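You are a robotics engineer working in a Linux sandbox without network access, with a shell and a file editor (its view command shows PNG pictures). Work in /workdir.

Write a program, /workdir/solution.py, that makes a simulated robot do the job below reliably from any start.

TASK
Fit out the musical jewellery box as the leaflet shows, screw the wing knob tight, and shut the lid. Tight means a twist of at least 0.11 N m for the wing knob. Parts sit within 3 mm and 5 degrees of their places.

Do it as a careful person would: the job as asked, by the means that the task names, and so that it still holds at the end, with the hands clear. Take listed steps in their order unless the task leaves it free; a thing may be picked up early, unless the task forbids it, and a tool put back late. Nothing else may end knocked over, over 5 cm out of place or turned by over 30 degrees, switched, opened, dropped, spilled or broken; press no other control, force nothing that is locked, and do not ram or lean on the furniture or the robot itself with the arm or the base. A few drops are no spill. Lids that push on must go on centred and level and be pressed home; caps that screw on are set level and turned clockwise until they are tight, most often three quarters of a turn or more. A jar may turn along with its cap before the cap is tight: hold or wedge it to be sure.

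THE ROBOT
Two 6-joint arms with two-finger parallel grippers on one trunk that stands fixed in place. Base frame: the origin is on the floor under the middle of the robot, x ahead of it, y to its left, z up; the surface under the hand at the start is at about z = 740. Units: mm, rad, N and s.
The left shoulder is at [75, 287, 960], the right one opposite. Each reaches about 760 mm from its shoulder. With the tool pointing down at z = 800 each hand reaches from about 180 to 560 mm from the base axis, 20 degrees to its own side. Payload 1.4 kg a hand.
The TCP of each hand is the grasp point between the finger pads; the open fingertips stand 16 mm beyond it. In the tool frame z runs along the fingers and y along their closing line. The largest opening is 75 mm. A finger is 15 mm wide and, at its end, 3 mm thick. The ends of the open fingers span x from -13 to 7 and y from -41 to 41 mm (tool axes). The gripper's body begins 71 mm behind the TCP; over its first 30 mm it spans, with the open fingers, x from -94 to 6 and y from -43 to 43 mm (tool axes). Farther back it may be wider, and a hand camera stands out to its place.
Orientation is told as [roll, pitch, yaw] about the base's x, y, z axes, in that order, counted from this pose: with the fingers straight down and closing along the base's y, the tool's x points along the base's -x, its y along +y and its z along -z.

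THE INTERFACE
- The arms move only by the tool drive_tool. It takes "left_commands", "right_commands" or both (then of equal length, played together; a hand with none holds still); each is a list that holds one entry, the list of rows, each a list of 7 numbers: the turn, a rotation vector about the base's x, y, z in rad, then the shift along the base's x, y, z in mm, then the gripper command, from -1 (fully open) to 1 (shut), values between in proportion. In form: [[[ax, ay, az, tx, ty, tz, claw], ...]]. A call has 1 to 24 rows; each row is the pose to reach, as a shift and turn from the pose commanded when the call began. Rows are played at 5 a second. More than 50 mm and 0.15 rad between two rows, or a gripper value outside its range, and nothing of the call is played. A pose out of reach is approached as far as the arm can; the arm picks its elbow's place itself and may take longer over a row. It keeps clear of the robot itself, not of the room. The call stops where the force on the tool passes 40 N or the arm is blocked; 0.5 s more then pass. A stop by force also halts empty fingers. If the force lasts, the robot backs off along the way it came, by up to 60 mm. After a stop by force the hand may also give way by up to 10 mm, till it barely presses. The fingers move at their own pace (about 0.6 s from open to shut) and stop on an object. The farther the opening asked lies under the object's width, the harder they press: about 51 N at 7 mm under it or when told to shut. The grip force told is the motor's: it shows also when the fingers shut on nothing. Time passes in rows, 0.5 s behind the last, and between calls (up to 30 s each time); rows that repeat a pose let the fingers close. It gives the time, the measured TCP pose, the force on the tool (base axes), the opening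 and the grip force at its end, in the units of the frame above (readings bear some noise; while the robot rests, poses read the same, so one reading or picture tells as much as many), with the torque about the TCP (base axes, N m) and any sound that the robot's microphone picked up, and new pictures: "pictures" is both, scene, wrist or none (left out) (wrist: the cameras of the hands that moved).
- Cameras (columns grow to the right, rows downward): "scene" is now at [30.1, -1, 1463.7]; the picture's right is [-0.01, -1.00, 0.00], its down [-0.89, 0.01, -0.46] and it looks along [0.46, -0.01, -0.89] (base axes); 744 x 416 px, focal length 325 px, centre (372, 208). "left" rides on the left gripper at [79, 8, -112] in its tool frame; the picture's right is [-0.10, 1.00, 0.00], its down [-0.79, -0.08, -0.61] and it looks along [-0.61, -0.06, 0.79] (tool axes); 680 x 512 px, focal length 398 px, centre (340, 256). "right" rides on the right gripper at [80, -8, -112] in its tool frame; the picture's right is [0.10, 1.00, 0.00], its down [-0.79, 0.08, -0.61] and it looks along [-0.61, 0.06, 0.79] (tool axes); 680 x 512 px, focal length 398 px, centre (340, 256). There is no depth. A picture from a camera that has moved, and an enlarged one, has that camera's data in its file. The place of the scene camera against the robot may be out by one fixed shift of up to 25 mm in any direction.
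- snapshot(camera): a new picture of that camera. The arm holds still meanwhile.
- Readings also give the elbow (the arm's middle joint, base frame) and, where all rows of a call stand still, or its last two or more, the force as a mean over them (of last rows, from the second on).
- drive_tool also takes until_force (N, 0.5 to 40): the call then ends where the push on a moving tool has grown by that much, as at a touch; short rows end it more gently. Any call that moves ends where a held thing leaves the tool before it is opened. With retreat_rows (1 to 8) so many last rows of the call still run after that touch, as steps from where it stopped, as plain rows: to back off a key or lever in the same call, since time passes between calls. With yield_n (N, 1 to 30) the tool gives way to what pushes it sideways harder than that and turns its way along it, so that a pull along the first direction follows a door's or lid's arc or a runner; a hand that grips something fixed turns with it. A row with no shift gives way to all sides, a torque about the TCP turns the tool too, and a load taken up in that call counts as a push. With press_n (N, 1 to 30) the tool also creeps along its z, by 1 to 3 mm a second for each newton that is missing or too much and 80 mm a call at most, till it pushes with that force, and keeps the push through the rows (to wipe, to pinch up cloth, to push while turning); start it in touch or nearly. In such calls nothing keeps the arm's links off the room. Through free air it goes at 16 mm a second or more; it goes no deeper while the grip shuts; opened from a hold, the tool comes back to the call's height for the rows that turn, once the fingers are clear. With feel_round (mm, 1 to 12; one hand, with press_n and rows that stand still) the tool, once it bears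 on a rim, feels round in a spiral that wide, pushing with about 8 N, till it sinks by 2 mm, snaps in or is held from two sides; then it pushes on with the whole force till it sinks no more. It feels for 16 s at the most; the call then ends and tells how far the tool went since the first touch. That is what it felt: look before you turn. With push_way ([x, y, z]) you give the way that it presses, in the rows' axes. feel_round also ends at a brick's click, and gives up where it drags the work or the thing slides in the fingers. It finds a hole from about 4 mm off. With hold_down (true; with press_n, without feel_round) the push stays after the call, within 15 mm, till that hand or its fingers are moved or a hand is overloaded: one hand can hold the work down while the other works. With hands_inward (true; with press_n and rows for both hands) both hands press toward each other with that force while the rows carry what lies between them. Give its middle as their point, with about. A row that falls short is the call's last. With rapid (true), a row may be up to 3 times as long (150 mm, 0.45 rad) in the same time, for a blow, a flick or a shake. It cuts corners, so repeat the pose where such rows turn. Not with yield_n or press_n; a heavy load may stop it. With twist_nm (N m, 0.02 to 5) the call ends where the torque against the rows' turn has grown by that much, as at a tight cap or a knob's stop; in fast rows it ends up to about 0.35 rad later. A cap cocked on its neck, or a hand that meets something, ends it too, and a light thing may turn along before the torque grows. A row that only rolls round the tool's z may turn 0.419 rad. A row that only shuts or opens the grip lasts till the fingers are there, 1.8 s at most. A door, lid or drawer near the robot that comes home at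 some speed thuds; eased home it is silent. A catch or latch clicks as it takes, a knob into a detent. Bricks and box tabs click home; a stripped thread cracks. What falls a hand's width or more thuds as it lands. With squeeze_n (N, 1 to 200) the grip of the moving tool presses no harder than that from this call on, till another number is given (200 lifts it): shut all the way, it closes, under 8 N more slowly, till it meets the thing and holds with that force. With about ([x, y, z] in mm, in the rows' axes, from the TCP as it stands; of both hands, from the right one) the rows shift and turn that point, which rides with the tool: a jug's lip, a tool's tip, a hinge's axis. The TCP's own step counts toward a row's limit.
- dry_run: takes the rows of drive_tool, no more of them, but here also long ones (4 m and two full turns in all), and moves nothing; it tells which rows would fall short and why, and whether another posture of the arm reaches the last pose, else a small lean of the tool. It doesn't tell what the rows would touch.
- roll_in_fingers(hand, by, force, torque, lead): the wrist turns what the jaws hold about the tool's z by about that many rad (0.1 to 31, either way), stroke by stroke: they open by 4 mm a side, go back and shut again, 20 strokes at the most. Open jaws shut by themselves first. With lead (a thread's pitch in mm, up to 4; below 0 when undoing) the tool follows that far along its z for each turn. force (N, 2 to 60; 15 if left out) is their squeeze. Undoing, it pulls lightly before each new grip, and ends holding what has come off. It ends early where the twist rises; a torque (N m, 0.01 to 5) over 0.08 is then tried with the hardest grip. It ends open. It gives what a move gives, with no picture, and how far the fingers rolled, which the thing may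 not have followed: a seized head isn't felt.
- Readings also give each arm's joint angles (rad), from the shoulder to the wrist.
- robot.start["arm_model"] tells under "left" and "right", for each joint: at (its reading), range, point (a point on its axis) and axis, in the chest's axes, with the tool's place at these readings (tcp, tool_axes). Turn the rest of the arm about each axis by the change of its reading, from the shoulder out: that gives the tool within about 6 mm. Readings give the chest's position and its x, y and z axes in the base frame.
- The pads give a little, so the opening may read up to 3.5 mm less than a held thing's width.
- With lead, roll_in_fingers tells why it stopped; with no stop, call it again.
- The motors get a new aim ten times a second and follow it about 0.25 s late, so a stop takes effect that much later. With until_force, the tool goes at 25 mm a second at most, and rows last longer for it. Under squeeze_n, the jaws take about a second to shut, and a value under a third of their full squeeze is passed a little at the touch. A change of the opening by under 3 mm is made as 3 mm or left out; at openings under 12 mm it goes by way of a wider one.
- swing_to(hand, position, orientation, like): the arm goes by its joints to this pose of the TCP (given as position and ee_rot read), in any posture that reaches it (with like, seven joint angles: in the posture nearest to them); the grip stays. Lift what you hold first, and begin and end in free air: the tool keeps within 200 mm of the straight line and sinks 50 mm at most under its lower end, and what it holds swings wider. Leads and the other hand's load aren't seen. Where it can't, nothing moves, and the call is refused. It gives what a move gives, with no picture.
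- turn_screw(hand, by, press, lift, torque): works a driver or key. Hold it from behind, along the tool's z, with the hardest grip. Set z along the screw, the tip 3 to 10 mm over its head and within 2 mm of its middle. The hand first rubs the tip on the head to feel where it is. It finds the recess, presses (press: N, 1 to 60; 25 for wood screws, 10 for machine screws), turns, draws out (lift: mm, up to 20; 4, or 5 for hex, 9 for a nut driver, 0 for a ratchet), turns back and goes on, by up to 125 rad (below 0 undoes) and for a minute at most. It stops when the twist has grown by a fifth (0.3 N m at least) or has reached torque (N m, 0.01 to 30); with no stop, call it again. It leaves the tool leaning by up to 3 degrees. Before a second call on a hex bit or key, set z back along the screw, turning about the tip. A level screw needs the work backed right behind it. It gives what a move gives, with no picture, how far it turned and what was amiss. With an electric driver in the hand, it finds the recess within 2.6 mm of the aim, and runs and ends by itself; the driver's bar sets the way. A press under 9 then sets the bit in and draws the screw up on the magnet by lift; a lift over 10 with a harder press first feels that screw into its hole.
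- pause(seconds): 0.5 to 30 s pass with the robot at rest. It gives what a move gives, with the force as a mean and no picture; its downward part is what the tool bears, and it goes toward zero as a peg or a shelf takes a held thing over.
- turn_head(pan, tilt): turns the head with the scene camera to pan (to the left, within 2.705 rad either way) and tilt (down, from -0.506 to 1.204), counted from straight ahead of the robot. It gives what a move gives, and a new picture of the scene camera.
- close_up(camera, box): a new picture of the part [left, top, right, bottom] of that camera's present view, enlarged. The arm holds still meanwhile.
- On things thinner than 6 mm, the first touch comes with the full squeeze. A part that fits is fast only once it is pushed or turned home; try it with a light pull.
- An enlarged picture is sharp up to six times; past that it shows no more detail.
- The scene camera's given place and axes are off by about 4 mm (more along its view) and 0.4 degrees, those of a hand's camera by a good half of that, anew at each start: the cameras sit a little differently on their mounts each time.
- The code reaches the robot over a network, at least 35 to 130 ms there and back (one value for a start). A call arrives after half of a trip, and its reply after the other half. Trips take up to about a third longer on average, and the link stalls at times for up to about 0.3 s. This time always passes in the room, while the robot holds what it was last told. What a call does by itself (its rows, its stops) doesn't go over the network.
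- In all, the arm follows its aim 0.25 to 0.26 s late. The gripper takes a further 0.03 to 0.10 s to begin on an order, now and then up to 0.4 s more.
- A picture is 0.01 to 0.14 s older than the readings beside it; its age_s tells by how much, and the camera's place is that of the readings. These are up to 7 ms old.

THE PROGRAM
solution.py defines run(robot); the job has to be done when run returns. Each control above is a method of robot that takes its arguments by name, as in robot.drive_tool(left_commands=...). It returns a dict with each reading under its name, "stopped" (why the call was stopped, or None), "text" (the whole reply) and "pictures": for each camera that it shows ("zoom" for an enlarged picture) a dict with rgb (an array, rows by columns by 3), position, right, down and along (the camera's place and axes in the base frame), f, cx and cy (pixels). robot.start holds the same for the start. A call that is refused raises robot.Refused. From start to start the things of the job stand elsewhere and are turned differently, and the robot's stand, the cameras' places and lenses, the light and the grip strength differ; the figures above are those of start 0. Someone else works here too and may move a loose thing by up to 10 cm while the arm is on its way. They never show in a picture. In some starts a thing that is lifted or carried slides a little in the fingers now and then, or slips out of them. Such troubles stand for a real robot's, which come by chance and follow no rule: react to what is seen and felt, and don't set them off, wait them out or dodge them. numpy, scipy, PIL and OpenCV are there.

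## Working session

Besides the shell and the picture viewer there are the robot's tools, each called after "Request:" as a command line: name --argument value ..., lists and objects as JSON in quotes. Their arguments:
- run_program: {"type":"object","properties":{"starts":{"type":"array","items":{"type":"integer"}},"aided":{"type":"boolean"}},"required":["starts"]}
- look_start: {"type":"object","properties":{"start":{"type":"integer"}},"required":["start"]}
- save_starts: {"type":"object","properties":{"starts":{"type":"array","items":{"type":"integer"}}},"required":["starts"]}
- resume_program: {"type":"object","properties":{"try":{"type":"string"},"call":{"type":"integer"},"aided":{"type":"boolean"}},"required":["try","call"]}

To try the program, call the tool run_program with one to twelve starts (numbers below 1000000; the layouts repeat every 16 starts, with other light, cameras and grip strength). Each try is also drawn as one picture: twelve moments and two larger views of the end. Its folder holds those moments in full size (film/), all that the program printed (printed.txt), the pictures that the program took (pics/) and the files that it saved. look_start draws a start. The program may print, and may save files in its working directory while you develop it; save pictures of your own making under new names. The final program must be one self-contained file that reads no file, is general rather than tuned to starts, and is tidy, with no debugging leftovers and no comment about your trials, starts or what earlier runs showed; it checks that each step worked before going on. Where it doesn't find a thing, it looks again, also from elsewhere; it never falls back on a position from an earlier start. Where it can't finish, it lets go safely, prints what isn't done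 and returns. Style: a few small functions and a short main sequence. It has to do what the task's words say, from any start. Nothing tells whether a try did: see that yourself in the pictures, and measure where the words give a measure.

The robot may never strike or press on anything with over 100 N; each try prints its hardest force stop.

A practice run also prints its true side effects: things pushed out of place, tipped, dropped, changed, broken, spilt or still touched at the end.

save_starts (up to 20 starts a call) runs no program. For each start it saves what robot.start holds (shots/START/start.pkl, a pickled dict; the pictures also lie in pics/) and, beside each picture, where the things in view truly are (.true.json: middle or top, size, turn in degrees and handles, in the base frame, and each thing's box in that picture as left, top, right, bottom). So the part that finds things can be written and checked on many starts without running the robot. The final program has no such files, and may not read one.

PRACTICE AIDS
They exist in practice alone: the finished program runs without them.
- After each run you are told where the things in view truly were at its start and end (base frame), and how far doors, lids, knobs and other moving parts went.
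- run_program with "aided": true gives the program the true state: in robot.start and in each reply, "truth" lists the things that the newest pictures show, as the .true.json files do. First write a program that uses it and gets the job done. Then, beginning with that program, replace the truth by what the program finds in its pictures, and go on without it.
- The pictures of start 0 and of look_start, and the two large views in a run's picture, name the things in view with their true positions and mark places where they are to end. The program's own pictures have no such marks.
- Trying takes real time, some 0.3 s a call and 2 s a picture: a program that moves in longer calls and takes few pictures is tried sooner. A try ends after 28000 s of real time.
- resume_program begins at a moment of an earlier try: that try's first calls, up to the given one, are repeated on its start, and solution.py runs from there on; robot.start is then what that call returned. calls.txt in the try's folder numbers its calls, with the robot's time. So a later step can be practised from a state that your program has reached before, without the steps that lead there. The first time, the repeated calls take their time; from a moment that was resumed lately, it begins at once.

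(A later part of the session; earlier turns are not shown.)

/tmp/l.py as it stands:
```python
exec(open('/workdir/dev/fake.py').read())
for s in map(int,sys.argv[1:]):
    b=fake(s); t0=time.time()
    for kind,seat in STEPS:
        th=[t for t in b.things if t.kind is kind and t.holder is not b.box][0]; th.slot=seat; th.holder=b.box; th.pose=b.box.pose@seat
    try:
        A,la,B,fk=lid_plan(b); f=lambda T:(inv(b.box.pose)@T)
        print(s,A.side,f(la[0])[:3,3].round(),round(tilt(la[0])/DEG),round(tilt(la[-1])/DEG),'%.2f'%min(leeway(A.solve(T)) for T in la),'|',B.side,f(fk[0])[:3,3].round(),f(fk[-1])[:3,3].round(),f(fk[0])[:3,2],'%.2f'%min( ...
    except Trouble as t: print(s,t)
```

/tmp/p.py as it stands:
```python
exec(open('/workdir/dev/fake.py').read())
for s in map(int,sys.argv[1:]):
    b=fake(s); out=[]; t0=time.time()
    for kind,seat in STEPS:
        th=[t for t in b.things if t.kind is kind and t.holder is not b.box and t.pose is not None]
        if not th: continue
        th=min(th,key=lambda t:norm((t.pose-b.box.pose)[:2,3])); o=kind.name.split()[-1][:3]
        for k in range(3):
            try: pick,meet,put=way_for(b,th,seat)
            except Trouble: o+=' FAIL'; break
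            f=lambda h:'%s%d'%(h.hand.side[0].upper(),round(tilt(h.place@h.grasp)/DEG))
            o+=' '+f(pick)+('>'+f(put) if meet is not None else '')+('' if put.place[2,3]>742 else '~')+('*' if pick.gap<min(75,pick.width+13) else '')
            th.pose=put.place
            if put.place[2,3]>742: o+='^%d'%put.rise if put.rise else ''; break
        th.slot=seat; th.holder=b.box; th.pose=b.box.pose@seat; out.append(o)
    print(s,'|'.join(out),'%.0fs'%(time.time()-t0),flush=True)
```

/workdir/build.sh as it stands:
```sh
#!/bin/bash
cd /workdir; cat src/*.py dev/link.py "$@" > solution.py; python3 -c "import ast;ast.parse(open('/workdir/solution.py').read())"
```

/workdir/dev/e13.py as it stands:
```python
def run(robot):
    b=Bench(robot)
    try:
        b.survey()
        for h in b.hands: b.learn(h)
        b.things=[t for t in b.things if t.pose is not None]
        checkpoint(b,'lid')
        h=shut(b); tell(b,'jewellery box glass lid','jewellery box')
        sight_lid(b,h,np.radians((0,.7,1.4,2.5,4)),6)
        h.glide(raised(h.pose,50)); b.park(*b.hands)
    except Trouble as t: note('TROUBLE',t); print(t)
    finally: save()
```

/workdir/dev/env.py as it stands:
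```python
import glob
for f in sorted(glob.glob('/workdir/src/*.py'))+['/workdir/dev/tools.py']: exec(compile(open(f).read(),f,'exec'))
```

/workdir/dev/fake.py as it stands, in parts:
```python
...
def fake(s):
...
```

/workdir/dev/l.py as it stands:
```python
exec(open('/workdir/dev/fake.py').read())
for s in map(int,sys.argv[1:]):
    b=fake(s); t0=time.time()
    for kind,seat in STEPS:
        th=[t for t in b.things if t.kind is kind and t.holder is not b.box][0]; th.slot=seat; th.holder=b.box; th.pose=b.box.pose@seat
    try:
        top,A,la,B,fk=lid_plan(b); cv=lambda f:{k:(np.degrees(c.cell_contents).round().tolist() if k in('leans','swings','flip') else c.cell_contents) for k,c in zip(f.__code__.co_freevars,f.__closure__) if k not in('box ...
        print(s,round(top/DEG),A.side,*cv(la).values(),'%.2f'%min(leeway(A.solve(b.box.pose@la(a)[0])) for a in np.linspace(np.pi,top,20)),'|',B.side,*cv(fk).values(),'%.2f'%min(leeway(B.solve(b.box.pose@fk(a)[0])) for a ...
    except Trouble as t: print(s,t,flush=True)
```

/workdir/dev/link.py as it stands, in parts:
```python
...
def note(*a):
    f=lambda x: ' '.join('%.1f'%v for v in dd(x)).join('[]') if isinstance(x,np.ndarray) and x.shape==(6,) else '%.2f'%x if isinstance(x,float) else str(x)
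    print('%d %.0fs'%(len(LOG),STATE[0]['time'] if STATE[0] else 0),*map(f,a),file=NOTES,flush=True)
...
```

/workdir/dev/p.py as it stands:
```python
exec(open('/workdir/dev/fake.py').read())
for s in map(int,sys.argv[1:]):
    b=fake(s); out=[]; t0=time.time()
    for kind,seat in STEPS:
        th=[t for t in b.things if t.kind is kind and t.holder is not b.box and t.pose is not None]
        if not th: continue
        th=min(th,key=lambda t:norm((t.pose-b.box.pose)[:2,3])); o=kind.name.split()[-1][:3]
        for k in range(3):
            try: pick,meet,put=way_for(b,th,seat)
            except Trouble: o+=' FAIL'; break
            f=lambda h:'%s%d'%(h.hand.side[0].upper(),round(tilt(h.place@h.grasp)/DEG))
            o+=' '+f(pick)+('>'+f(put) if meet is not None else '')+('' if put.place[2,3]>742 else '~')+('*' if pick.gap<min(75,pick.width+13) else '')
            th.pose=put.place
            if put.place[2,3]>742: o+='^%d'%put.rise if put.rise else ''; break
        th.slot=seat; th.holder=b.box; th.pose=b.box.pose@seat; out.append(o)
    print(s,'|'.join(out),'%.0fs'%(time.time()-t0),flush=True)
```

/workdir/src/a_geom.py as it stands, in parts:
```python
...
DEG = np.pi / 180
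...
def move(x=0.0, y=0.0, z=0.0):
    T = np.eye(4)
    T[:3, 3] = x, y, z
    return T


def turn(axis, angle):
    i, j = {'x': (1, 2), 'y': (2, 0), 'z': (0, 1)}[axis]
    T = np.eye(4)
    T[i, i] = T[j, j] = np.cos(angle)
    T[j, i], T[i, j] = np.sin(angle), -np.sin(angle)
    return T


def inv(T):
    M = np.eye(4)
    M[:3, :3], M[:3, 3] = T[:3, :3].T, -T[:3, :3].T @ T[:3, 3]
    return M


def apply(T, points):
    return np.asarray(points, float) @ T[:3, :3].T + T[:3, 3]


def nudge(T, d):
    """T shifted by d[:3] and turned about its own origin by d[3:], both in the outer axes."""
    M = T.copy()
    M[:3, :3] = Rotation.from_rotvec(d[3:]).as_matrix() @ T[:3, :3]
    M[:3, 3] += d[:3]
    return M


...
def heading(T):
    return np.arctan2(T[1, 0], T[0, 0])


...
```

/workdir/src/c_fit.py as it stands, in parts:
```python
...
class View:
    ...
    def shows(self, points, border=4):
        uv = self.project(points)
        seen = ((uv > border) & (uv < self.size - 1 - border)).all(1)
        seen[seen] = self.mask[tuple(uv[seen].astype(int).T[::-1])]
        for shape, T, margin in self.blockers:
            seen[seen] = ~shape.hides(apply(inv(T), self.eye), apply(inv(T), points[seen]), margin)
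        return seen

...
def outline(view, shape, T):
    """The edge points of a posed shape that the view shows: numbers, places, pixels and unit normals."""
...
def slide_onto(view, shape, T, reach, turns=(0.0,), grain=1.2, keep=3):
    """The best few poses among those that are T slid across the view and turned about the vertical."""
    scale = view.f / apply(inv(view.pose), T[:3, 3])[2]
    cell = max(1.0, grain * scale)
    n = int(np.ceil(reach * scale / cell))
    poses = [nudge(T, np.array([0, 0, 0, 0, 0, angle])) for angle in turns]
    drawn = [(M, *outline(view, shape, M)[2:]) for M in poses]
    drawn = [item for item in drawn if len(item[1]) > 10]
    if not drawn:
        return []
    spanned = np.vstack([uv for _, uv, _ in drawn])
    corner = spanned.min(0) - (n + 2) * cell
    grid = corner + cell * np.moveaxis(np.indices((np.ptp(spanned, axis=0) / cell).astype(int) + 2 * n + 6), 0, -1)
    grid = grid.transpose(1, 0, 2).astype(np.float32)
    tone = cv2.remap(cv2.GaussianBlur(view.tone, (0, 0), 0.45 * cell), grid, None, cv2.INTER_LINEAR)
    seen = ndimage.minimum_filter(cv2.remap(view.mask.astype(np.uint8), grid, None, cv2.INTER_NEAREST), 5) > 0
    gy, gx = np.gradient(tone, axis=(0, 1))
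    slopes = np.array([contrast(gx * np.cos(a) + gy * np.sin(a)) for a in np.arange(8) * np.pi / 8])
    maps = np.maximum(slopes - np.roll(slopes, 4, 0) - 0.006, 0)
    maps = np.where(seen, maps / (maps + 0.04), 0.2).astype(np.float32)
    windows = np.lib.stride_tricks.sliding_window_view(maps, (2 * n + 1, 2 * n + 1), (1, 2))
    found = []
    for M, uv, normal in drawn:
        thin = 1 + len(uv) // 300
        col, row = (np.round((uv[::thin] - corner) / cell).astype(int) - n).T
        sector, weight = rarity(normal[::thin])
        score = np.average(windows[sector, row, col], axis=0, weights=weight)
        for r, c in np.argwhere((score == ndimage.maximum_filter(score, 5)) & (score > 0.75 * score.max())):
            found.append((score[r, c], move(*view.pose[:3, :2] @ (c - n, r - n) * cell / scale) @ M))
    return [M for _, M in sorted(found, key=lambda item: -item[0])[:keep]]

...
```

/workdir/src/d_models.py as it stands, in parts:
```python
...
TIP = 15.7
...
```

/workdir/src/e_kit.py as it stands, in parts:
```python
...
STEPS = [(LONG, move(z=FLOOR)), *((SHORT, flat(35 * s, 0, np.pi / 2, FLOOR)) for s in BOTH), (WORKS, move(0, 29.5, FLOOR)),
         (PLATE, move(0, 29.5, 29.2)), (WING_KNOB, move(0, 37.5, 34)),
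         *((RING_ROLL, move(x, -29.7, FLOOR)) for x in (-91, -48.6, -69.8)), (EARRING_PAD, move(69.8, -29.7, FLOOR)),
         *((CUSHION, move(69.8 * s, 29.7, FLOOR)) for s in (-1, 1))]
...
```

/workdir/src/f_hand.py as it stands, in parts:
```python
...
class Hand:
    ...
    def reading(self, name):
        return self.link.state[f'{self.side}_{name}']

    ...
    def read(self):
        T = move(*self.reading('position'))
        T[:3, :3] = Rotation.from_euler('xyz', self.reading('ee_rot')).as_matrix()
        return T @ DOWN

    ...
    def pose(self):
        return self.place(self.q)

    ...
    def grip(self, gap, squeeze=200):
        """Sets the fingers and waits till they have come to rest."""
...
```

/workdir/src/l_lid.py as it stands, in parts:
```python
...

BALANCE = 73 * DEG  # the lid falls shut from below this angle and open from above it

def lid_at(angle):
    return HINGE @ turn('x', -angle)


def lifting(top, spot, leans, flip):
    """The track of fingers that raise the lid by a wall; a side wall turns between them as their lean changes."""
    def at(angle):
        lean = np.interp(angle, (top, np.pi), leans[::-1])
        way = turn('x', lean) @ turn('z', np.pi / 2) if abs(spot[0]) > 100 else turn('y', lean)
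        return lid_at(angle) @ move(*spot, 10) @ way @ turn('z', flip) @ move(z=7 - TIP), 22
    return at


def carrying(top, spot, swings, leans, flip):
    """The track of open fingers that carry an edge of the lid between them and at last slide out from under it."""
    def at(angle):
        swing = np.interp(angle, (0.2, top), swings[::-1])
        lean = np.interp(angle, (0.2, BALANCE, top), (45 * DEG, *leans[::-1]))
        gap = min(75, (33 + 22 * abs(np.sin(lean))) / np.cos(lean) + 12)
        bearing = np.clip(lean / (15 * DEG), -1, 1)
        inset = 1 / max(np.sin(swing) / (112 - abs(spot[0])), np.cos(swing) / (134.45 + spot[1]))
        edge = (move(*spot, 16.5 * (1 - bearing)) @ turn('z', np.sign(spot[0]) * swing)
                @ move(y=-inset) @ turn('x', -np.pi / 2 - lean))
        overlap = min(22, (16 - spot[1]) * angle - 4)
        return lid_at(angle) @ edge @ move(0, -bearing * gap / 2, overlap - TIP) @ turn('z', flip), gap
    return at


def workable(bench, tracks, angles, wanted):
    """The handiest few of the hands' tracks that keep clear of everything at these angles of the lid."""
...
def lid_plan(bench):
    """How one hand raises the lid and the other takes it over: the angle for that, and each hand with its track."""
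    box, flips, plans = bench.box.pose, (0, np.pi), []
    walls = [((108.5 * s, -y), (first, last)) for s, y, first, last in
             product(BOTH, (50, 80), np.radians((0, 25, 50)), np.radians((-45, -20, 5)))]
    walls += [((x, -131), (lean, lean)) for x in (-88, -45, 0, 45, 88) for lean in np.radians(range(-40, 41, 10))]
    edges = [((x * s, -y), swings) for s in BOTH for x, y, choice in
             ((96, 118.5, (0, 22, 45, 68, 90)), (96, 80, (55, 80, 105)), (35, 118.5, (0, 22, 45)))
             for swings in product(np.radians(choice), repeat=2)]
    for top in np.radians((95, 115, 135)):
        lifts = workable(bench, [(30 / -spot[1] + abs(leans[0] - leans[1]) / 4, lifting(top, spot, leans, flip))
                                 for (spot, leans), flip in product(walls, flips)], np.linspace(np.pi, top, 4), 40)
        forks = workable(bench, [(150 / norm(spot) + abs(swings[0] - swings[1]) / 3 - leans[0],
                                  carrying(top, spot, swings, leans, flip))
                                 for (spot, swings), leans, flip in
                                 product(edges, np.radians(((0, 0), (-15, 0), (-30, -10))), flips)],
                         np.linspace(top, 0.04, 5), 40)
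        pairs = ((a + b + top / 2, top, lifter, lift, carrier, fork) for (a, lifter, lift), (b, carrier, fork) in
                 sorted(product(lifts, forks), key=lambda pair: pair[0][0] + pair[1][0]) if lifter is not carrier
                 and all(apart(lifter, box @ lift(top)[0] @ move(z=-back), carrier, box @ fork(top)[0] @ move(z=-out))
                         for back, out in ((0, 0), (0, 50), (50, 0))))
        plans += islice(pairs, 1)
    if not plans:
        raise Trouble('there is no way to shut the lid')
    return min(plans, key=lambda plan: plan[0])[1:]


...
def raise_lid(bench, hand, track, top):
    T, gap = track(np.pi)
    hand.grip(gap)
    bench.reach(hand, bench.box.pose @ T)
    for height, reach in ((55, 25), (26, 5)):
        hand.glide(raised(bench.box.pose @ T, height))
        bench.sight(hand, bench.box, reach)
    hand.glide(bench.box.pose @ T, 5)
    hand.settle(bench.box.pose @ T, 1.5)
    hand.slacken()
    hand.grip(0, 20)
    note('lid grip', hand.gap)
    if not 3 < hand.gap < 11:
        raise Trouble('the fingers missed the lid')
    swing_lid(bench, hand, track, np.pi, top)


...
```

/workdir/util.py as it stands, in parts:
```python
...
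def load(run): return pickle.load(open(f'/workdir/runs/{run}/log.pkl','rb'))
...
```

View /workdir/runs/026_start0/film.png

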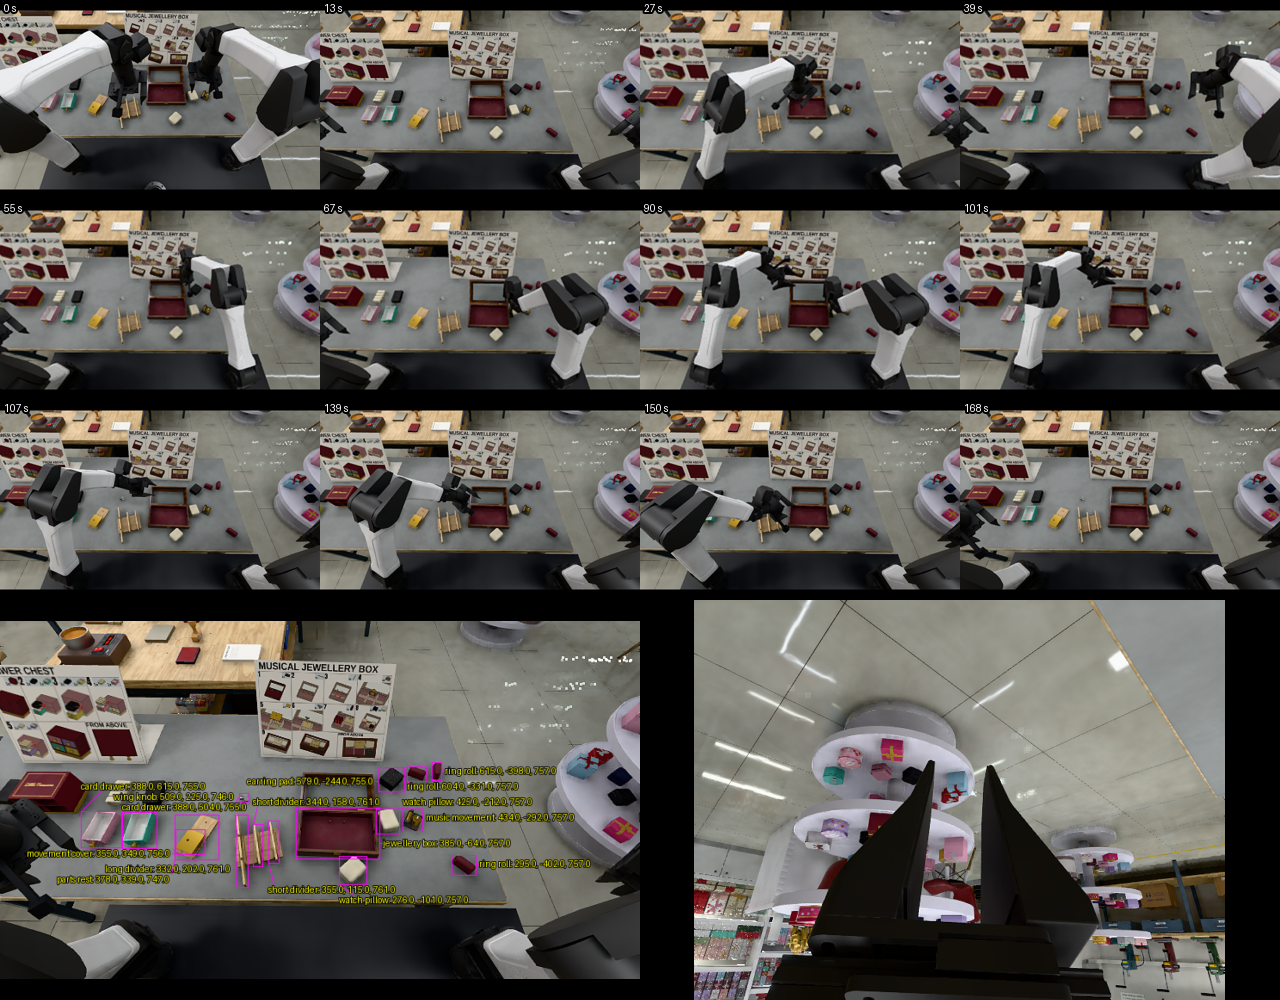

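```bash
cd /workdir; python3 - <<'E'
s=open('src/l_lid.py').read()
a=s.index("def lifting"); b=s.index("def carrying")
s=s[:a]+'''def lifting(spot, lean, flip):
    """The track of fingers that hold the lid by a wall."""
    way = turn('x', lean) @ turn('z', np.pi / 2) if abs(spot[0]) > 100 else turn('y', lean)
    return lambda angle: (lid_at(angle) @ move(*spot, 10) @ way @ turn('z', flip) @ move(z=7 - TIP), 22)


'''+s[b:]
a=s.index("    walls = [("); b=s.index("    edges = [")
s=s[:a]+'''    walls = [*product((-108.5, 108.5), (-50, -80, -105)), *product((-88, -45, 0, 45, 88), [-131])]
'''+s[b:]
a=s.index("        lifts = workable"); b=s.index("        forks = workable")
s=s[:a]+'''        lifts = workable(bench, [(40 / -spot[1], lifting(spot, lean, flip)) for spot, lean, flip in
                                 product(walls, np.radians(range(-40, 51, 10)), flips)], np.linspace(np.pi, top, 3), 40)
'''+s[b:]
s=s.replace("np.radians((95, 115, 135))","np.radians((115, 130, 142, 152))").replace("((0, 0), (-15, 0), (-30, -10))","((0, 0), (-22, 0), (-42, -10))")
open('src/l_lid.py','w').write(s)
E
sed -i "s/cv=lambda f:{.*/cv=lambda f:{k:(np.degrees(c.cell_contents).round().tolist() if k in('leans','swings','flip') else c.cell_contents) for k,c in zip(f.__code__.co_freevars,f.__closure__) if k not in('way','top')}/; s/A.side,\*cv(la).values(),/A.side,*cv(la).values(),round(tilt(la(np.pi)[0])\/DEG),round(tilt(la(top)[0])\/DEG),/" dev/l.py
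(python3 dev/l.py 6 0 1 2 3 4 5 7 > /tmp/l1.txt 2>&1 &) ; python3 dev/l.py 13 8 9 10 11 12 14 15 > /tmp/l2.txt 2>&1; sleep 10; cat /tmp/l1.txt /tmp/l2.txt
```

```text
6 142 right 0.0 (-45, -131) 20 42 0.12 | left 0.0 [-22.0, 0.0] (96, -118.5) [90.0, 45.0] 0.22 6s
0 142 right 0.0 (108.5, -80) 20 58 0.19 | left 180.0 [-22.0, 0.0] (-96, -118.5) [90.0, 45.0] 0.26 4s
1 130 right 0.0 (108.5, -105) 20 70 0.34 | left 180.0 [0.0, 0.0] (-96, -118.5) [90.0, 68.0] 0.32 5s
2 142 right 0.0 (108.5, -80) 20 58 0.22 | left 180.0 [-22.0, 0.0] (-96, -118.5) [90.0, 45.0] 0.37 5s
3 115 right 0.0 (108.5, -105) 10 75 0.33 | left 180.0 [0.0, 0.0] (-96, -118.5) [68.0, 68.0] 0.37 7s
4 there is no way to shut the lid
5 130 right 0.0 (108.5, -105) 20 70 0.41 | left 180.0 [0.0, 0.0] (-96, -80) [80.0, 80.0] 0.30 6s
7 152 right 0.0 (108.5, -105) 30 58 0.21 | left 180.0 [-22.0, 0.0] (-96, -118.5) [90.0, 45.0] 0.28 5s
13 115 right 0.0 (45, -131) 0 65 0.37 | left 180.0 [0.0, 0.0] (-96, -80) [80.0, 80.0] 0.19 7s
8 115 left 180.0 (-45, -131) 30 69 0.60 | right 180.0 [-22.0, 0.0] (96, -118.5) [45.0, 90.0] 0.23 7s
9 130 right 0.0 (108.5, -105) 20 70 0.30 | left 180.0 [0.0, 0.0] (-96, -118.5) [90.0, 68.0] 0.31 5s
10 115 right 0.0 (45, -131) 30 69 0.41 | left 0.0 [0.0, 0.0] (-96, -118.5) [68.0, 68.0] 0.24 7s
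11 there is no way to shut the lid
12 there is no way to shut the lid
14 152 right 0.0 (108.5, -50) 20 48 0.19 | left 180.0 [-22.0, 0.0] (-96, -118.5) [90.0, 68.0] 0.28 4s
15 no parts rest
15 there is no way to shut the lid
```

```bash
cd /workdir; cat > /tmp/l2.py <<'E'
exec(open('/workdir/dev/fake.py').read())
_w=workable
cv=lambda f:[(np.degrees(c.cell_contents).round().tolist() if k in('leans','swings','flip') else c.cell_contents) for k,c in zip(f.__code__.co_freevars,f.__closure__) if k not in('way','top')]
def workable(b,tr,an,w):
    r=_w(b,tr,an,w); print(round(min(an[0],an[-1] if an[-1]>1 else 9)/DEG),end=' ')
    for h in b.hands:
        x=[i for i in r if i[1] is h]; print('   ',h.side,len(x),[(round(c,1),*cv(t)) for c,_,t in x[:1]],end='')
    print(); return r
for s in map(int,sys.argv[1:]):
    b=fake(s); print(s,b.box.pose[:3,3],heading(b.box.pose)/DEG)
    for kind,seat in STEPS:
        th=[t for t in b.things if t.kind is kind and t.holder is not b.box][0]; th.slot=seat; th.holder=b.box; th.pose=b.box.pose@seat
    try: lid_plan(b)
    except Trouble as t: print(t)
E
python3 /tmp/l2.py 4 11 12 | sed 's/np.float64//g'; python3 - <<'E'
import pickle
A=pickle.load(open('/workdir/dev/layouts.pkl','rb'))
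for s in range(16): print(s,[(x['name'][:9],x['centre'][:2],x.get('yaw')) for x in A[s] if x['name'] in('leaflet','jewellery box')])
E
```

```text
4 [521.  61. 740.] -85.0
115     left 0 []    right 0 []
115     left 20 [((1.8), 180.0, [-22.0, 0.0], (-96, -118.5), [90.0, 22.0])]    right 9 [((2.1), 0.0, [-22.0, 0.0], (96, -118.5), [90.0, 45.0])]
130     left 0 []    right 0 []
130     left 6 [((2.0), 180.0, [-22.0, 0.0], (-96, -118.5), [90.0, 45.0])]    right 0 []
142     left 0 []    right 0 []
142     left 0 []    right 0 []
152     left 0 []    right 0 []
152     left 0 []    right 0 []
there is no way to shut the lid
11 [503. -44. 740.] -96.0
115     left 0 []    right 0 []
115     left 9 [((1.8), 180.0, [-22.0, 0.0], (-96, -118.5), [90.0, 45.0])]    right 23 [((1.7), 0.0, [-22.0, 0.0], (96, -118.5), [68.0, 45.0])]
130     left 0 []    right 0 []
130     left 3 [((2.9), 180.0, [-42.0, -10.0], (-96, -118.5), [90.0, 45.0])]    right 9 [((1.7), 0.0, [-22.0, 0.0], (96, -118.5), [90.0, 45.0])]
142     left 0 []    right 0 []
142     left 0 []    right 6 [((2.2), 0.0, [-42.0, -10.0], (96, -118.5), [90.0, 45.0])]
152     left 0 []    right 0 []
152     left 0 []    right 0 []
there is no way to shut the lid
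12 [ 467. -139.  740.] -92.0
115     left 0 []    right 0 []
115     left 20 [((1.7), 180.0, [-22.0, 0.0], (-96, -118.5), [90.0, 45.0])]    right 39 [((1.8), 180.0, [-42.0, -10.0], (96, -118.5), [0.0, 0.0])]
130     left 0 []    right 0 []
130     left 8 [((2.1), 180.0, [-22.0, 0.0], (-96, -118.5), [90.0, 45.0])]    right 6 [((2.0), 0.0, [-22.0, 0.0], (96, -118.5), [90.0, 22.0])]
142     left 0 []    right 2 [(0.9, 0.0, (108.5, -80))]
142     left 0 []    right 2 [((2.3), 0.0, [-42.0, -10.0], (96, -118.5), [90.0, 22.0])]
152     left 0 []    right 4 [(0.5, 0.0, (108.5, -105))]
152     left 0 []    right 0 []
there is no way to shut the lid
0 [('jewellery', [440.0, -55.0], -90.0)]
1 [('jewellery', [396.0, -146.0], -88.0)]
2 [('jewellery', [425.0, -41.0], -88.0), ('leaflet', [734.0, -55.0], -90.0)]
3 [('jewellery', [352.0, -190.0], -87.0)]
4 [('jewellery', [521.0, 61.0], -85.0)]
5 [('jewellery', [362.0, -155.0], -80.0)]
6 [('jewellery', [507.0, -33.0], -174.0)]
7 [('jewellery', [430.0, -10.0], -86.0)]
8 [('jewellery', [273.0, -66.0], -70.0)]
9 [('jewellery', [402.0, -138.0], -87.0)]
10 [('jewellery', [316.0, -39.0], -101.0)]
11 [('jewellery', [503.0, -44.0], -96.0)]
12 [('jewellery', [467.0, -139.0], -92.0)]
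13 [('jewellery', [300.0, -145.0], -90.0)]
14 [('jewellery', [459.0, -91.0], -80.0)]
15 [('jewellery', [514.0, -84.0], -91.0)]
```

```bash
cd /workdir; python3 - <<'E'
s=open('src/l_lid.py').read()
a=s.index("def lifting"); b=s.index("def carrying")
s=s[:a]+'''def lifting(top, spot, leans, flip):
    """The track of fingers that raise the lid by a wall; a side wall turns between them as their lean changes."""
    def at(angle):
        lean = np.interp(angle, (top, np.pi), leans[::-1])
        way = turn('x', lean) @ turn('z', np.pi / 2) if abs(spot[0]) > 100 else turn('y', lean)
        return lid_at(angle) @ move(*spot, 8) @ way @ turn('z', flip) @ move(z=6 - TIP), 22
    return at


'''+s[b:]
a=s.index("    walls = ["); b=s.index("    edges = [")
s=s[:a]+'''    walls = [(spot, np.radians((lean, lean - pivot))) for lean in range(-40, 51, 10) for spot, pivot in
             (*product(product((-108.5, 108.5), (-50, -80, -105)), (0, 25, 50)), *product(product((-88, -45, 0, 45, 88), [-131]), [0]))]
'''+s[b:]
a=s.index("        lifts = workable"); b=s.index("        forks = workable")
s=s[:a]+'''        lifts = workable(bench, [(40 / -spot[1] + PIVOT * (leans[0] - leans[1]), lifting(top, spot, leans, flip))
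                                 for (spot, leans), flip in product(walls, flips)], np.linspace(np.pi, top, 3), 40)
'''+s[b:]
s=s.replace("np.radians((115, 130, 142, 152))","np.radians((100, 115, 130, 142))").replace("hand.grip(0, 20)","hand.grip(0, 5)").replace("BALANCE = 73","PIVOT = -0.2\nBALANCE = 73")
open('src/l_lid.py','w').write(s)
E
sed -i "s/b.things=\[t for t in b.things if t.pose is not None\]/b.things=[t for t in b.things if t.pose is not None]/" dev/e13.py
python3 dev/l.py 0 4 11 12; ./build.sh dev/e13.py; (python3 dev/p.py 4 6 8 10 12 14 15 > /tmp/p1.txt 2>&1 &)
```

```text
0 100 right 0.0 [40.0, -10.0] (108.5, -105) 40 70 0.44 | left 180.0 [0.0, 0.0] (-96, -118.5) [68.0, 45.0] 0.22 7s
4 100 left 0.0 [40.0, -10.0] (-108.5, -80) 40 70 0.28 | right 0.0 [-22.0, 0.0] (96, -118.5) [68.0, 45.0] 0.20 4s
11 100 right 0.0 [40.0, -10.0] (108.5, -105) 40 70 0.24 | left 180.0 [-22.0, 0.0] (-96, -118.5) [68.0, 45.0] 0.24 5s
12 100 right 0.0 [40.0, -10.0] (108.5, -105) 40 70 0.42 | left 180.0 [0.0, 0.0] (-96, -118.5) [90.0, 45.0] 0.24 6s
```

Request:
run_program --starts '[0,4]' --aided true

```text
start 0: the program crashed; ended at 55 s after 29 calls; force stops 0; side effects: none; picture: runs/027_start0/film.png
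truly, at the start (base frame, mm): jewellery box middle [440.0, -55.0, 757.0], turned -90.0 degrees; long divider middle [332.0, 202.0, 761.0], turned 15.0 degrees; short divider middle [344.0, 158.0, 761.0], turned 15.0 degrees; short divider middle [355.0, 115.0, 761.0], turned 15.0 degrees; music movement middle [434.0, -292.0, 757.0], turned 152.0 degrees; movement cover middle [355.0, 349.0, 756.0], turned -22.0 degrees; ring roll middle [604.0, -331.0, 757.0], turned -26.0 degrees; ring roll middle [295.0, -402.0, 757.0], turned -42.0 degrees; ring roll middle [615.0, -398.0, 757.0], turned -105.0 degrees; watch pillow middle [287.0, -101.0, 757.0], turned -46.0 degrees; watch pillow middle [425.0, -212.0, 757.0], turned 14.0 degrees; earring pad middle [579.0, -244.0, 755.0], turned -44.0 degrees; divider rack middle [344.0, 158.0, 748.0], turned -75.0 degrees; jewellery box glass lid middle [575.0, -55.0, 753.0], turned to 180.0 degrees (shut 0.0, open 180.0); parts rest middle [378.0, 339.0, 747.0], turned -22.0 degrees
truly, at the end (base frame, mm): jewellery box middle [440.0, -55.0, 757.0], turned -90.0 degrees; long divider middle [332.0, 202.0, 761.0], turned 15.0 degrees; short divider middle [344.0, 158.0, 761.0], turned 15.0 degrees; short divider middle [355.0, 115.0, 761.0], turned 15.0 degrees; music movement middle [434.0, -292.0, 757.0], turned 152.0 degrees; movement cover middle [355.0, 349.0, 756.0], turned -22.0 degrees; ring roll middle [604.0, -331.0, 757.0], turned -26.0 degrees; ring roll middle [295.0, -402.0, 757.0], turned -42.0 degrees; ring roll middle [615.0, -398.0, 757.0], turned -105.0 degrees; watch pillow middle [287.0, -101.0, 757.0], turned -46.0 degrees; watch pillow middle [425.0, -212.0, 757.0], turned 14.0 degrees; earring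 pad middle [579.0, -244.0, 755.0], turned -44.0 degrees; wing knob middle [509.0, 225.0, 746.0], turned 23.0 degrees; jewellery box glass lid middle [575.0, -55.0, 753.0], turned to 180.0 degrees (shut 0.0, open 180.0); leaflet middle [766.0, -22.0, 873.0], turned -92.0 degrees; card drawer middle [388.0, 504.0, 755.0], turned -87.0 degrees
truly, parts that move: jewellery box glass lid turns from 0 (shut) to 180 (open) degrees: 180 at the start, 180 to 180 on the way, 180 at the end
Traceback (most recent call last):
  File "solution.py", line 1434, in run
    h=shut(b); tell(b,'jewellery box glass lid','jewellery box')
  File "solution.py", line 1360, in shut
    raise_lid(bench, lifter, lift, top)
    ~~~~~~~~~^^^^^^^^^^^^^^^^^^^^^^^^^^
  File "solution.py", line 1333, in raise_lid
    bench.sight(hand, bench.box, reach)
    ~~~~~~~~~~~^^^^^^^^^^^^^^^^^^^^^^^^
  File "solution.py", line 1010, in sight
    T, support = locate(view, laden(thing, self.things), thing.pose, spread, reach)
                 ~~~~~~^^^^^^^^^^^^^^^^^^^^^^^^^^^^^^^^^^^^^^^^^^^^^^^^^^^^^^^^^^^^
  File "solution.py", line 1397, in locate
    out=_locate(view,shape,T,spread,reach,*a,**k)
  File "solution.py", line 339, in locate
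    fit = best([T] + [M for start in starts for M in slide_onto(view, shape, start, reach, grain=grain, keep=2)])
                                                     ~~~~~~~~~~^^^^^^^^^^^^^^^^^^^^^^^^^^^^^^^^^^^^^^^^^^^^^^^^
  File "solution.py", line 311, in slide_onto
    grid = corner + cell * np.moveaxis(np.indices((np.ptp(spanned, axis=0) / cell).astype(int) + 2 * n + 6), 0, -1)
                                       ~~~~~~~~~~^^^^^^^^^^^^^^^^^^^^^^^^^^^^^^^^^^^^^^^^^^^^^^^^^^^^^^^^^^
ValueError: negative dimensions are not allowed

start 4: the program ran to its end; ended at 128 s after 62 calls; force stops 0; side effects: none; picture: runs/027_start4/film.png
truly, at the start (base frame, mm): jewellery box middle [521.0, 61.0, 757.0], turned -85.0 degrees; long divider middle [572.0, 331.0, 761.0], turned -4.0 degrees; short divider middle [569.0, 286.0, 761.0], turned -4.0 degrees; short divider middle [566.0, 241.0, 761.0], turned -4.0 degrees; music movement middle [503.0, -305.0, 757.0], turned -170.0 degrees; movement cover middle [533.0, 409.0, 756.0], turned -4.0 degrees; ring roll middle [384.0, -4.0, 757.0], turned -43.0 degrees; ring roll middle [482.0, -109.0, 757.0], turned 151.0 degrees; ring roll middle [373.0, -330.0, 757.0], turned -134.0 degrees; watch pillow middle [581.0, -210.0, 757.0], turned -168.0 degrees; watch pillow middle [571.0, -132.0, 757.0], turned -10.0 degrees; earring pad middle [779.0, -351.0, 755.0], turned -32.0 degrees; wing knob middle [339.0, 199.0, 746.0], turned -142.0 degrees; divider rack middle [569.0, 286.0, 748.0], turned -94.0 degrees; parts rest middle [558.0, 407.0, 747.0], turned -4.0 degrees
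truly, at the end (base frame, mm): jewellery box middle [467.0, 65.0, 757.0], turned -84.0 degrees; long divider middle [572.0, 331.0, 761.0], turned -4.0 degrees; short divider middle [569.0, 286.0, 761.0], turned -4.0 degrees; short divider middle [566.0, 241.0, 761.0], turned -4.0 degrees; music movement middle [503.0, -305.0, 757.0], turned -170.0 degrees; movement cover middle [533.0, 409.0, 756.0], turned -4.0 degrees; ring roll middle [378.0, -5.0, 757.0], turned -40.0 degrees; ring roll middle [482.0, -109.0, 757.0], turned 151.0 degrees; ring roll middle [373.0, -330.0, 757.0], turned -134.0 degrees; watch pillow middle [581.0, -210.0, 757.0], turned -168.0 degrees; earring pad middle [779.0, -351.0, 755.0], turned -32.0 degrees; wing knob middle [339.0, 199.0, 746.0], turned -142.0 degrees; jewellery box glass lid middle [601.0, 79.0, 753.0], turned to 180.0 degrees (shut 0.0, open 180.0); leaflet middle [852.0, 81.0, 873.0], turned -83.0 degrees; divider rack middle [569.0, 286.0, 748.0], turned -94.0 degrees; card drawer middle [488.0, 604.0, 755.0], turned -87.0 degrees
truly, parts that move: jewellery box glass lid turns from 0 (shut) to 180 (open) degrees: 180 at the start, 163 to 180 on the way, 180 at the end
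the lid is not where it should be
```

```bash
sleep 100; cat /tmp/p1.txt; cat /workdir/runs/027_start4/notes.txt | cut -c1-150; cd /workdir; python3 - <<'E'
import pickle
L=pickle.load(open('runs/027_start4/log.pkl','rb'))
for i,l in enumerate(L[33:43],34): r=l['r']; print(i,l['name'],l['kw'].get('squeeze_n'),r.get('left_finger_gap'),r.get('left_finger_force'),r.get('left_position'),r.get('left_contact_force'),r.get('left_torque'))
E
```

```text
4 div L20|div L20|div L10|mov R40|cov L30^4|kno L10>R40~ L20|rol L10^10|rol L30^10|rol R40~ L0^10|pad FAIL|pil R40~ L10^10|pil R20~ R30^10 20s
6 div L30|div R10|div FAIL|mov R10|cov L0~ R10^3|kno L10>R20|rol R0~ R40^10|rol R0~ R30^10|rol R40^10|pad R10^10|pil R30^10|pil R0^10 20s
8 div L0|div L0|div L0|mov R14~ R0|cov L0^3|kno L17>R0|rol R40^10|rol FAIL|rol R30^10|pad R0^10|pil R20^10|pil R0^10 43s
10 div L0|div R0|div L0|mov R0~ R0|cov L0^3|kno L0>R10|rol R0^10|rol R0^10|rol FAIL|pad R0^10|pil R0^10|pil R0^10 31s
12 div R30|div R20|div R20|mov R10|cov L20~ R10^4|kno L0>R10|rol R10^10|rol R0^10|rol R10^10|pad R10^10|pil R20^10|pil R0^10 21s
14 div L30|div R20|div L20|mov R0~ R10|cov L20~ R10^4|kno L10>R0|rol R10^10|rol R30^10|rol R0^10|pad R40~ R0^10|pil R10^10|pil R0^10 28s
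15 no parts rest
15 div R50|div R30|div L30|mov R10~ R20|cov L20~ R20^4|kno L10>R20|rol R20^10|rol R30^10|rol R30~ R20^10|pad R10^10|pil R30^10|pil R50~ R10^10 22s
17 24s learn left 0.75 [7.7 -14.9 4.3 -3.2 -0.7 -1.6]
24 40s learn right 0.73 [10.4 7.7 5.2 1.7 -0.9 -1.9]
24 40s CHECKPOINT lid 24
30 60s sight box 0.81 [3.3 4.5 -1.1 0.4 0.4 0.4]
32 64s sight box 0.76 [-3.0 -0.9 -0.0 0.1 -0.6 0.2]
41 77s lid grip 6.70
46 89s lid 0.31 97.00 [7.9 -12.9 -8.8 4.0 -4.9 -3.8]
49 108s TRUTH [{'centre': [597.0, 78.0, 811.0], 'handles': [[654.0, 83.0, 846.0]], 'moves': 'turns', 'axis': [-0.11, 0.99, 0.03], 'pivot': [528.0, 70.
56 120s TRUTH [{'centre': [601.0, 79.0, 753.0], 'handles': [[668.0, 87.0, 758.0]], 'moves': 'turns', 'axis': [-0.11, 0.99, 0.0], 'pivot': [534.0, 72.0
59 124s TRUTH [{'centre': [601.0, 79.0, 753.0], 'handles': [[668.0, 87.0, 758.0]], 'moves': 'turns', 'axis': [-0.11, 0.99, 0.0], 'pivot': [534.0, 72.0
62 128s lid 0.25 42.00 [5.8 3.7 -6.8 -1.2 0.4 1.6]
62 128s TROUBLE the lid is not where it should be
34 drive_tool None 21.8 0.1 [651.6, 182.0, 778.0] [0.8, -0.8, 1.4] [-0.01, 0.08, -0.05]
35 drive_tool None 21.8 0.1 [649.3, 182.2, 770.9] [-7.1, 2.0, 0.0] [-0.02, -0.06, 0.0]
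36 drive_tool None 21.8 0.2 [652.4, 181.3, 776.2] [-2.6, 1.0, -0.3] [-0.01, -0.03, -0.01]
37 drive_tool None 21.8 0.0 [652.2, 181.9, 777.2] [-3.3, 1.4, -1.1] [-0.03, -0.07, -0.06]
38 drive_tool None 21.8 0.0 [652.8, 182.2, 778.4] [-2.8, -0.1, -0.6] [-0.04, -0.05, -0.04]
39 drive_tool None 21.8 0.0 [652.9, 182.4, 778.0] [-0.7, -1.2, 0.2] [-0.02, 0.01, -0.01]
40 drive_tool 5 6.7 44.4 [652.9, 182.2, 778.0] [0.0, -0.2, 0.5] [0.01, 0.01, 0.03]
41 drive_tool 5 6.7 44.3 [652.9, 182.2, 778.0] [1.2, -0.4, -0.7] [-0.04, 0.04, 0.04]
42 drive_tool None 6.7 44.7 [580.9, 183.7, 840.2] [5.2, -0.5, -3.5] [-0.13, 0.16, 0.07]
43 drive_tool 200 6.7 44.2 [581.0, 183.6, 840.4] [4.4, -2.0, -4.1] [-0.1, 0.09, 0.11]
```

```bash
cd /workdir; python3 - <<'E'
s=open('src/c_fit.py').read()
old=s[s.index("    scale = view.f / apply(inv(view.pose), T[:3, 3])[2]"):s.index("    spanned = np.vstack")]
new='''    poses = [nudge(T, np.array([0, 0, 0, 0, 0, angle])) for angle in turns]
    drawn = [(M, *outline(view, shape, M)[1:]) for M in poses]
    drawn = [item for item in drawn if len(item[1]) > 10]
    if not drawn:
        return []
    scale = view.f / np.mean([apply(inv(view.pose), points)[:, 2].mean() for _, points, _, _ in drawn])
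    cell = max(1.0, grain * scale)
    n = int(np.ceil(reach * scale / cell))
'''
s=s.replace(old,new).replace("np.vstack([uv for _, uv, _ in drawn])","np.vstack([uv for _, _, uv, _ in drawn])").replace("    for M, uv, normal in drawn:","    for M, _, uv, normal in drawn:")
s=s.replace("        seen = ((uv > border) & (uv < self.size - 1 - border)).all(1)\n","        seen = ((uv > border) & (uv < self.size - 1 - border)).all(1) & ((points - self.eye) @ self.pose[:3, 2] > 20)\n")
open('src/c_fit.py','w').write(s)
s=open('src/l_lid.py').read()
s=s.replace("hand.grip(0, 5)","hand.grip(6)").replace("note('lid grip', hand.gap)","note('lid grip', hand.gap, hand.reading('finger_force'))")
open('src/l_lid.py','w').write(s)
E
./build.sh dev/e13.py
```

```text
(no output)
```

Request:
run_program --starts '[0,4]' --aided true

```text
start 0: the program ran to its end; ended at 132 s after 62 calls; force stops 0; side effects: none; picture: runs/028_start0/film.png
truly, at the start (base frame, mm): jewellery box middle [440.0, -55.0, 757.0], turned -90.0 degrees; long divider middle [332.0, 202.0, 761.0], turned 15.0 degrees; short divider middle [344.0, 158.0, 761.0], turned 15.0 degrees; short divider middle [355.0, 115.0, 761.0], turned 15.0 degrees; music movement middle [434.0, -292.0, 757.0], turned 152.0 degrees; movement cover middle [355.0, 349.0, 756.0], turned -22.0 degrees; ring roll middle [604.0, -331.0, 757.0], turned -26.0 degrees; ring roll middle [295.0, -402.0, 757.0], turned -42.0 degrees; ring roll middle [615.0, -398.0, 757.0], turned -105.0 degrees; watch pillow middle [287.0, -101.0, 757.0], turned -46.0 degrees; watch pillow middle [425.0, -212.0, 757.0], turned 14.0 degrees; earring pad middle [579.0, -244.0, 755.0], turned -44.0 degrees; divider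 rack middle [344.0, 158.0, 748.0], turned -75.0 degrees; jewellery box glass lid middle [575.0, -55.0, 753.0], turned to 180.0 degrees (shut 0.0, open 180.0); parts rest middle [378.0, 339.0, 747.0], turned -22.0 degrees
truly, at the end (base frame, mm): jewellery box middle [412.0, -31.0, 757.0], turned -100.0 degrees; long divider middle [332.0, 202.0, 761.0], turned 15.0 degrees; short divider middle [344.0, 158.0, 761.0], turned 15.0 degrees; short divider middle [355.0, 115.0, 761.0], turned 15.0 degrees; music movement middle [434.0, -292.0, 757.0], turned 152.0 degrees; movement cover middle [355.0, 349.0, 756.0], turned -22.0 degrees; ring roll middle [604.0, -331.0, 757.0], turned -26.0 degrees; ring roll middle [295.0, -402.0, 757.0], turned -42.0 degrees; ring roll middle [615.0, -398.0, 757.0], turned -105.0 degrees; watch pillow middle [287.0, -101.0, 757.0], turned -46.0 degrees; watch pillow middle [425.0, -212.0, 757.0], turned 14.0 degrees; earring pad middle [579.0, -244.0, 755.0], turned -44.0 degrees; wing knob middle [509.0, 225.0, 746.0], turned 23.0 degrees; divider rack middle [344.0, 158.0, 748.0], turned -75.0 degrees; jewellery box glass lid middle [545.0, -54.0, 753.0], turned to 180.0 degrees (shut 0.0, open 180.0); parts rest middle [378.0, 339.0, 747.0], turned -22.0 degrees
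truly, parts that move: jewellery box glass lid turns from 0 (shut) to 180 (open) degrees: 180 at the start, 113.3 to 180 on the way, 180 at the end
the lid is not where it should be

start 4: the program ran to its end; ended at 125 s after 59 calls; force stops 0; side effects: none; picture: runs/028_start4/film.png
truly, at the start (base frame, mm): jewellery box middle [521.0, 61.0, 757.0], turned -85.0 degrees; long divider middle [572.0, 331.0, 761.0], turned -4.0 degrees; short divider middle [569.0, 286.0, 761.0], turned -4.0 degrees; short divider middle [566.0, 241.0, 761.0], turned -4.0 degrees; music movement middle [503.0, -305.0, 757.0], turned -170.0 degrees; movement cover middle [533.0, 409.0, 756.0], turned -4.0 degrees; ring roll middle [384.0, -4.0, 757.0], turned -43.0 degrees; ring roll middle [482.0, -109.0, 757.0], turned 151.0 degrees; ring roll middle [373.0, -330.0, 757.0], turned -134.0 degrees; watch pillow middle [581.0, -210.0, 757.0], turned -168.0 degrees; watch pillow middle [571.0, -132.0, 757.0], turned -10.0 degrees; earring pad middle [779.0, -351.0, 755.0], turned -32.0 degrees; wing knob middle [339.0, 199.0, 746.0], turned -142.0 degrees; divider rack middle [569.0, 286.0, 748.0], turned -94.0 degrees; parts rest middle [558.0, 407.0, 747.0], turned -4.0 degrees
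truly, at the end (base frame, mm): jewellery box middle [476.0, 62.0, 757.0], turned -80.0 degrees; long divider middle [572.0, 331.0, 761.0], turned -4.0 degrees; short divider middle [569.0, 286.0, 761.0], turned -4.0 degrees; short divider middle [566.0, 241.0, 761.0], turned -4.0 degrees; music movement middle [503.0, -305.0, 757.0], turned -170.0 degrees; movement cover middle [533.0, 409.0, 756.0], turned -4.0 degrees; ring roll middle [384.0, -4.0, 757.0], turned -43.0 degrees; ring roll middle [482.0, -109.0, 757.0], turned 151.0 degrees; ring roll middle [373.0, -330.0, 757.0], turned -134.0 degrees; watch pillow middle [581.0, -210.0, 757.0], turned -168.0 degrees; watch pillow middle [571.0, -132.0, 757.0], turned -10.0 degrees; earring pad middle [779.0, -351.0, 755.0], turned -32.0 degrees; wing knob middle [339.0, 199.0, 746.0], turned -142.0 degrees; jewellery box glass lid middle [609.0, 85.0, 753.0], turned to 180.0 degrees (shut 0.0, open 180.0); divider rack middle [569.0, 286.0, 748.0], turned -94.0 degrees; leaflet middle [852.0, 81.0, 873.0], turned -83.0 degrees
truly, parts that move: jewellery box glass lid turns from 0 (shut) to 180 (open) degrees: 180 at the start, 166.5 to 180 on the way, 180 at the end
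the lid is not where it should be
```

```bash
cd /workdir; for s in 0 4; do echo == $s; cut -c1-230 runs/028_start$s/notes.txt | tail -n +4 | sed "s/'handles.*'pivot'//"; done
```

```text
== 0
29 55s sight box 0.80 [2.6 1.5 -1.0 -0.1 -0.2 -0.2]
31 57s sight box 0.78 [0.9 0.1 0.0 -0.0 -0.1 -0.2]
36 64s lid grip 6.90 4.60
42 78s lid 0.64 106.00 [-19.6 3.1 1.4 5.1 6.7 -4.8]
45 94s TRUTH [{'centre': [543.0, -65.0, 828.0], : [497.0, -62.0, 774.0], 'now': 113.3, 'shut_open': [0.0, 180.0]}]
52 106s TRUTH [{'centre': [563.0, -67.0, 753.0], : [496.0, -62.0, 774.0], 'now': 180.0, 'shut_open': [0.0, 180.0]}]
55 110s TRUTH [{'centre': [563.0, -67.0, 753.0], : [496.0, -62.0, 774.0], 'now': 180.0, 'shut_open': [0.0, 180.0]}]
58 114s lid 0.36 44.00 [4.7 -1.3 6.7 0.2 1.7 -1.4]
59 114s TRUTH [{'centre': [563.0, -67.0, 753.0], : [496.0, -62.0, 774.0], 'now': 180.0, 'shut_open': [0.0, 180.0]}]
62 132s lid 0.24 14.00 [-1.7 2.9 -6.1 -2.6 0.4 -2.6]
62 132s TROUBLE the lid is not where it should be
== 4
30 61s sight box 0.82 [3.0 5.1 -1.0 0.5 0.4 0.2]
32 64s sight box 0.75 [-2.4 -1.1 0.1 0.1 -0.6 0.3]
38 72s lid grip 6.90 8.10
43 85s lid 0.32 94.00 [-9.0 12.9 6.5 6.0 2.9 -5.5]
46 104s TRUTH [{'centre': [606.0, 82.0, 811.0], : [536.0, 71.0, 803.0], 'now': 166.5, 'shut_open': [0.0, 180.0]}]
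53 117s TRUTH [{'centre': [609.0, 85.0, 753.0], : [543.0, 74.0, 774.0], 'now': 180.0, 'shut_open': [0.0, 180.0]}]
56 121s TRUTH [{'centre': [609.0, 85.0, 753.0], : [543.0, 74.0, 774.0], 'now': 180.0, 'shut_open': [0.0, 180.0]}]
59 125s lid 0.21 40.00 [25.1 -4.8 -6.7 0.3 2.9 0.9]
59 125s TROUBLE the lid is not where it should be
```

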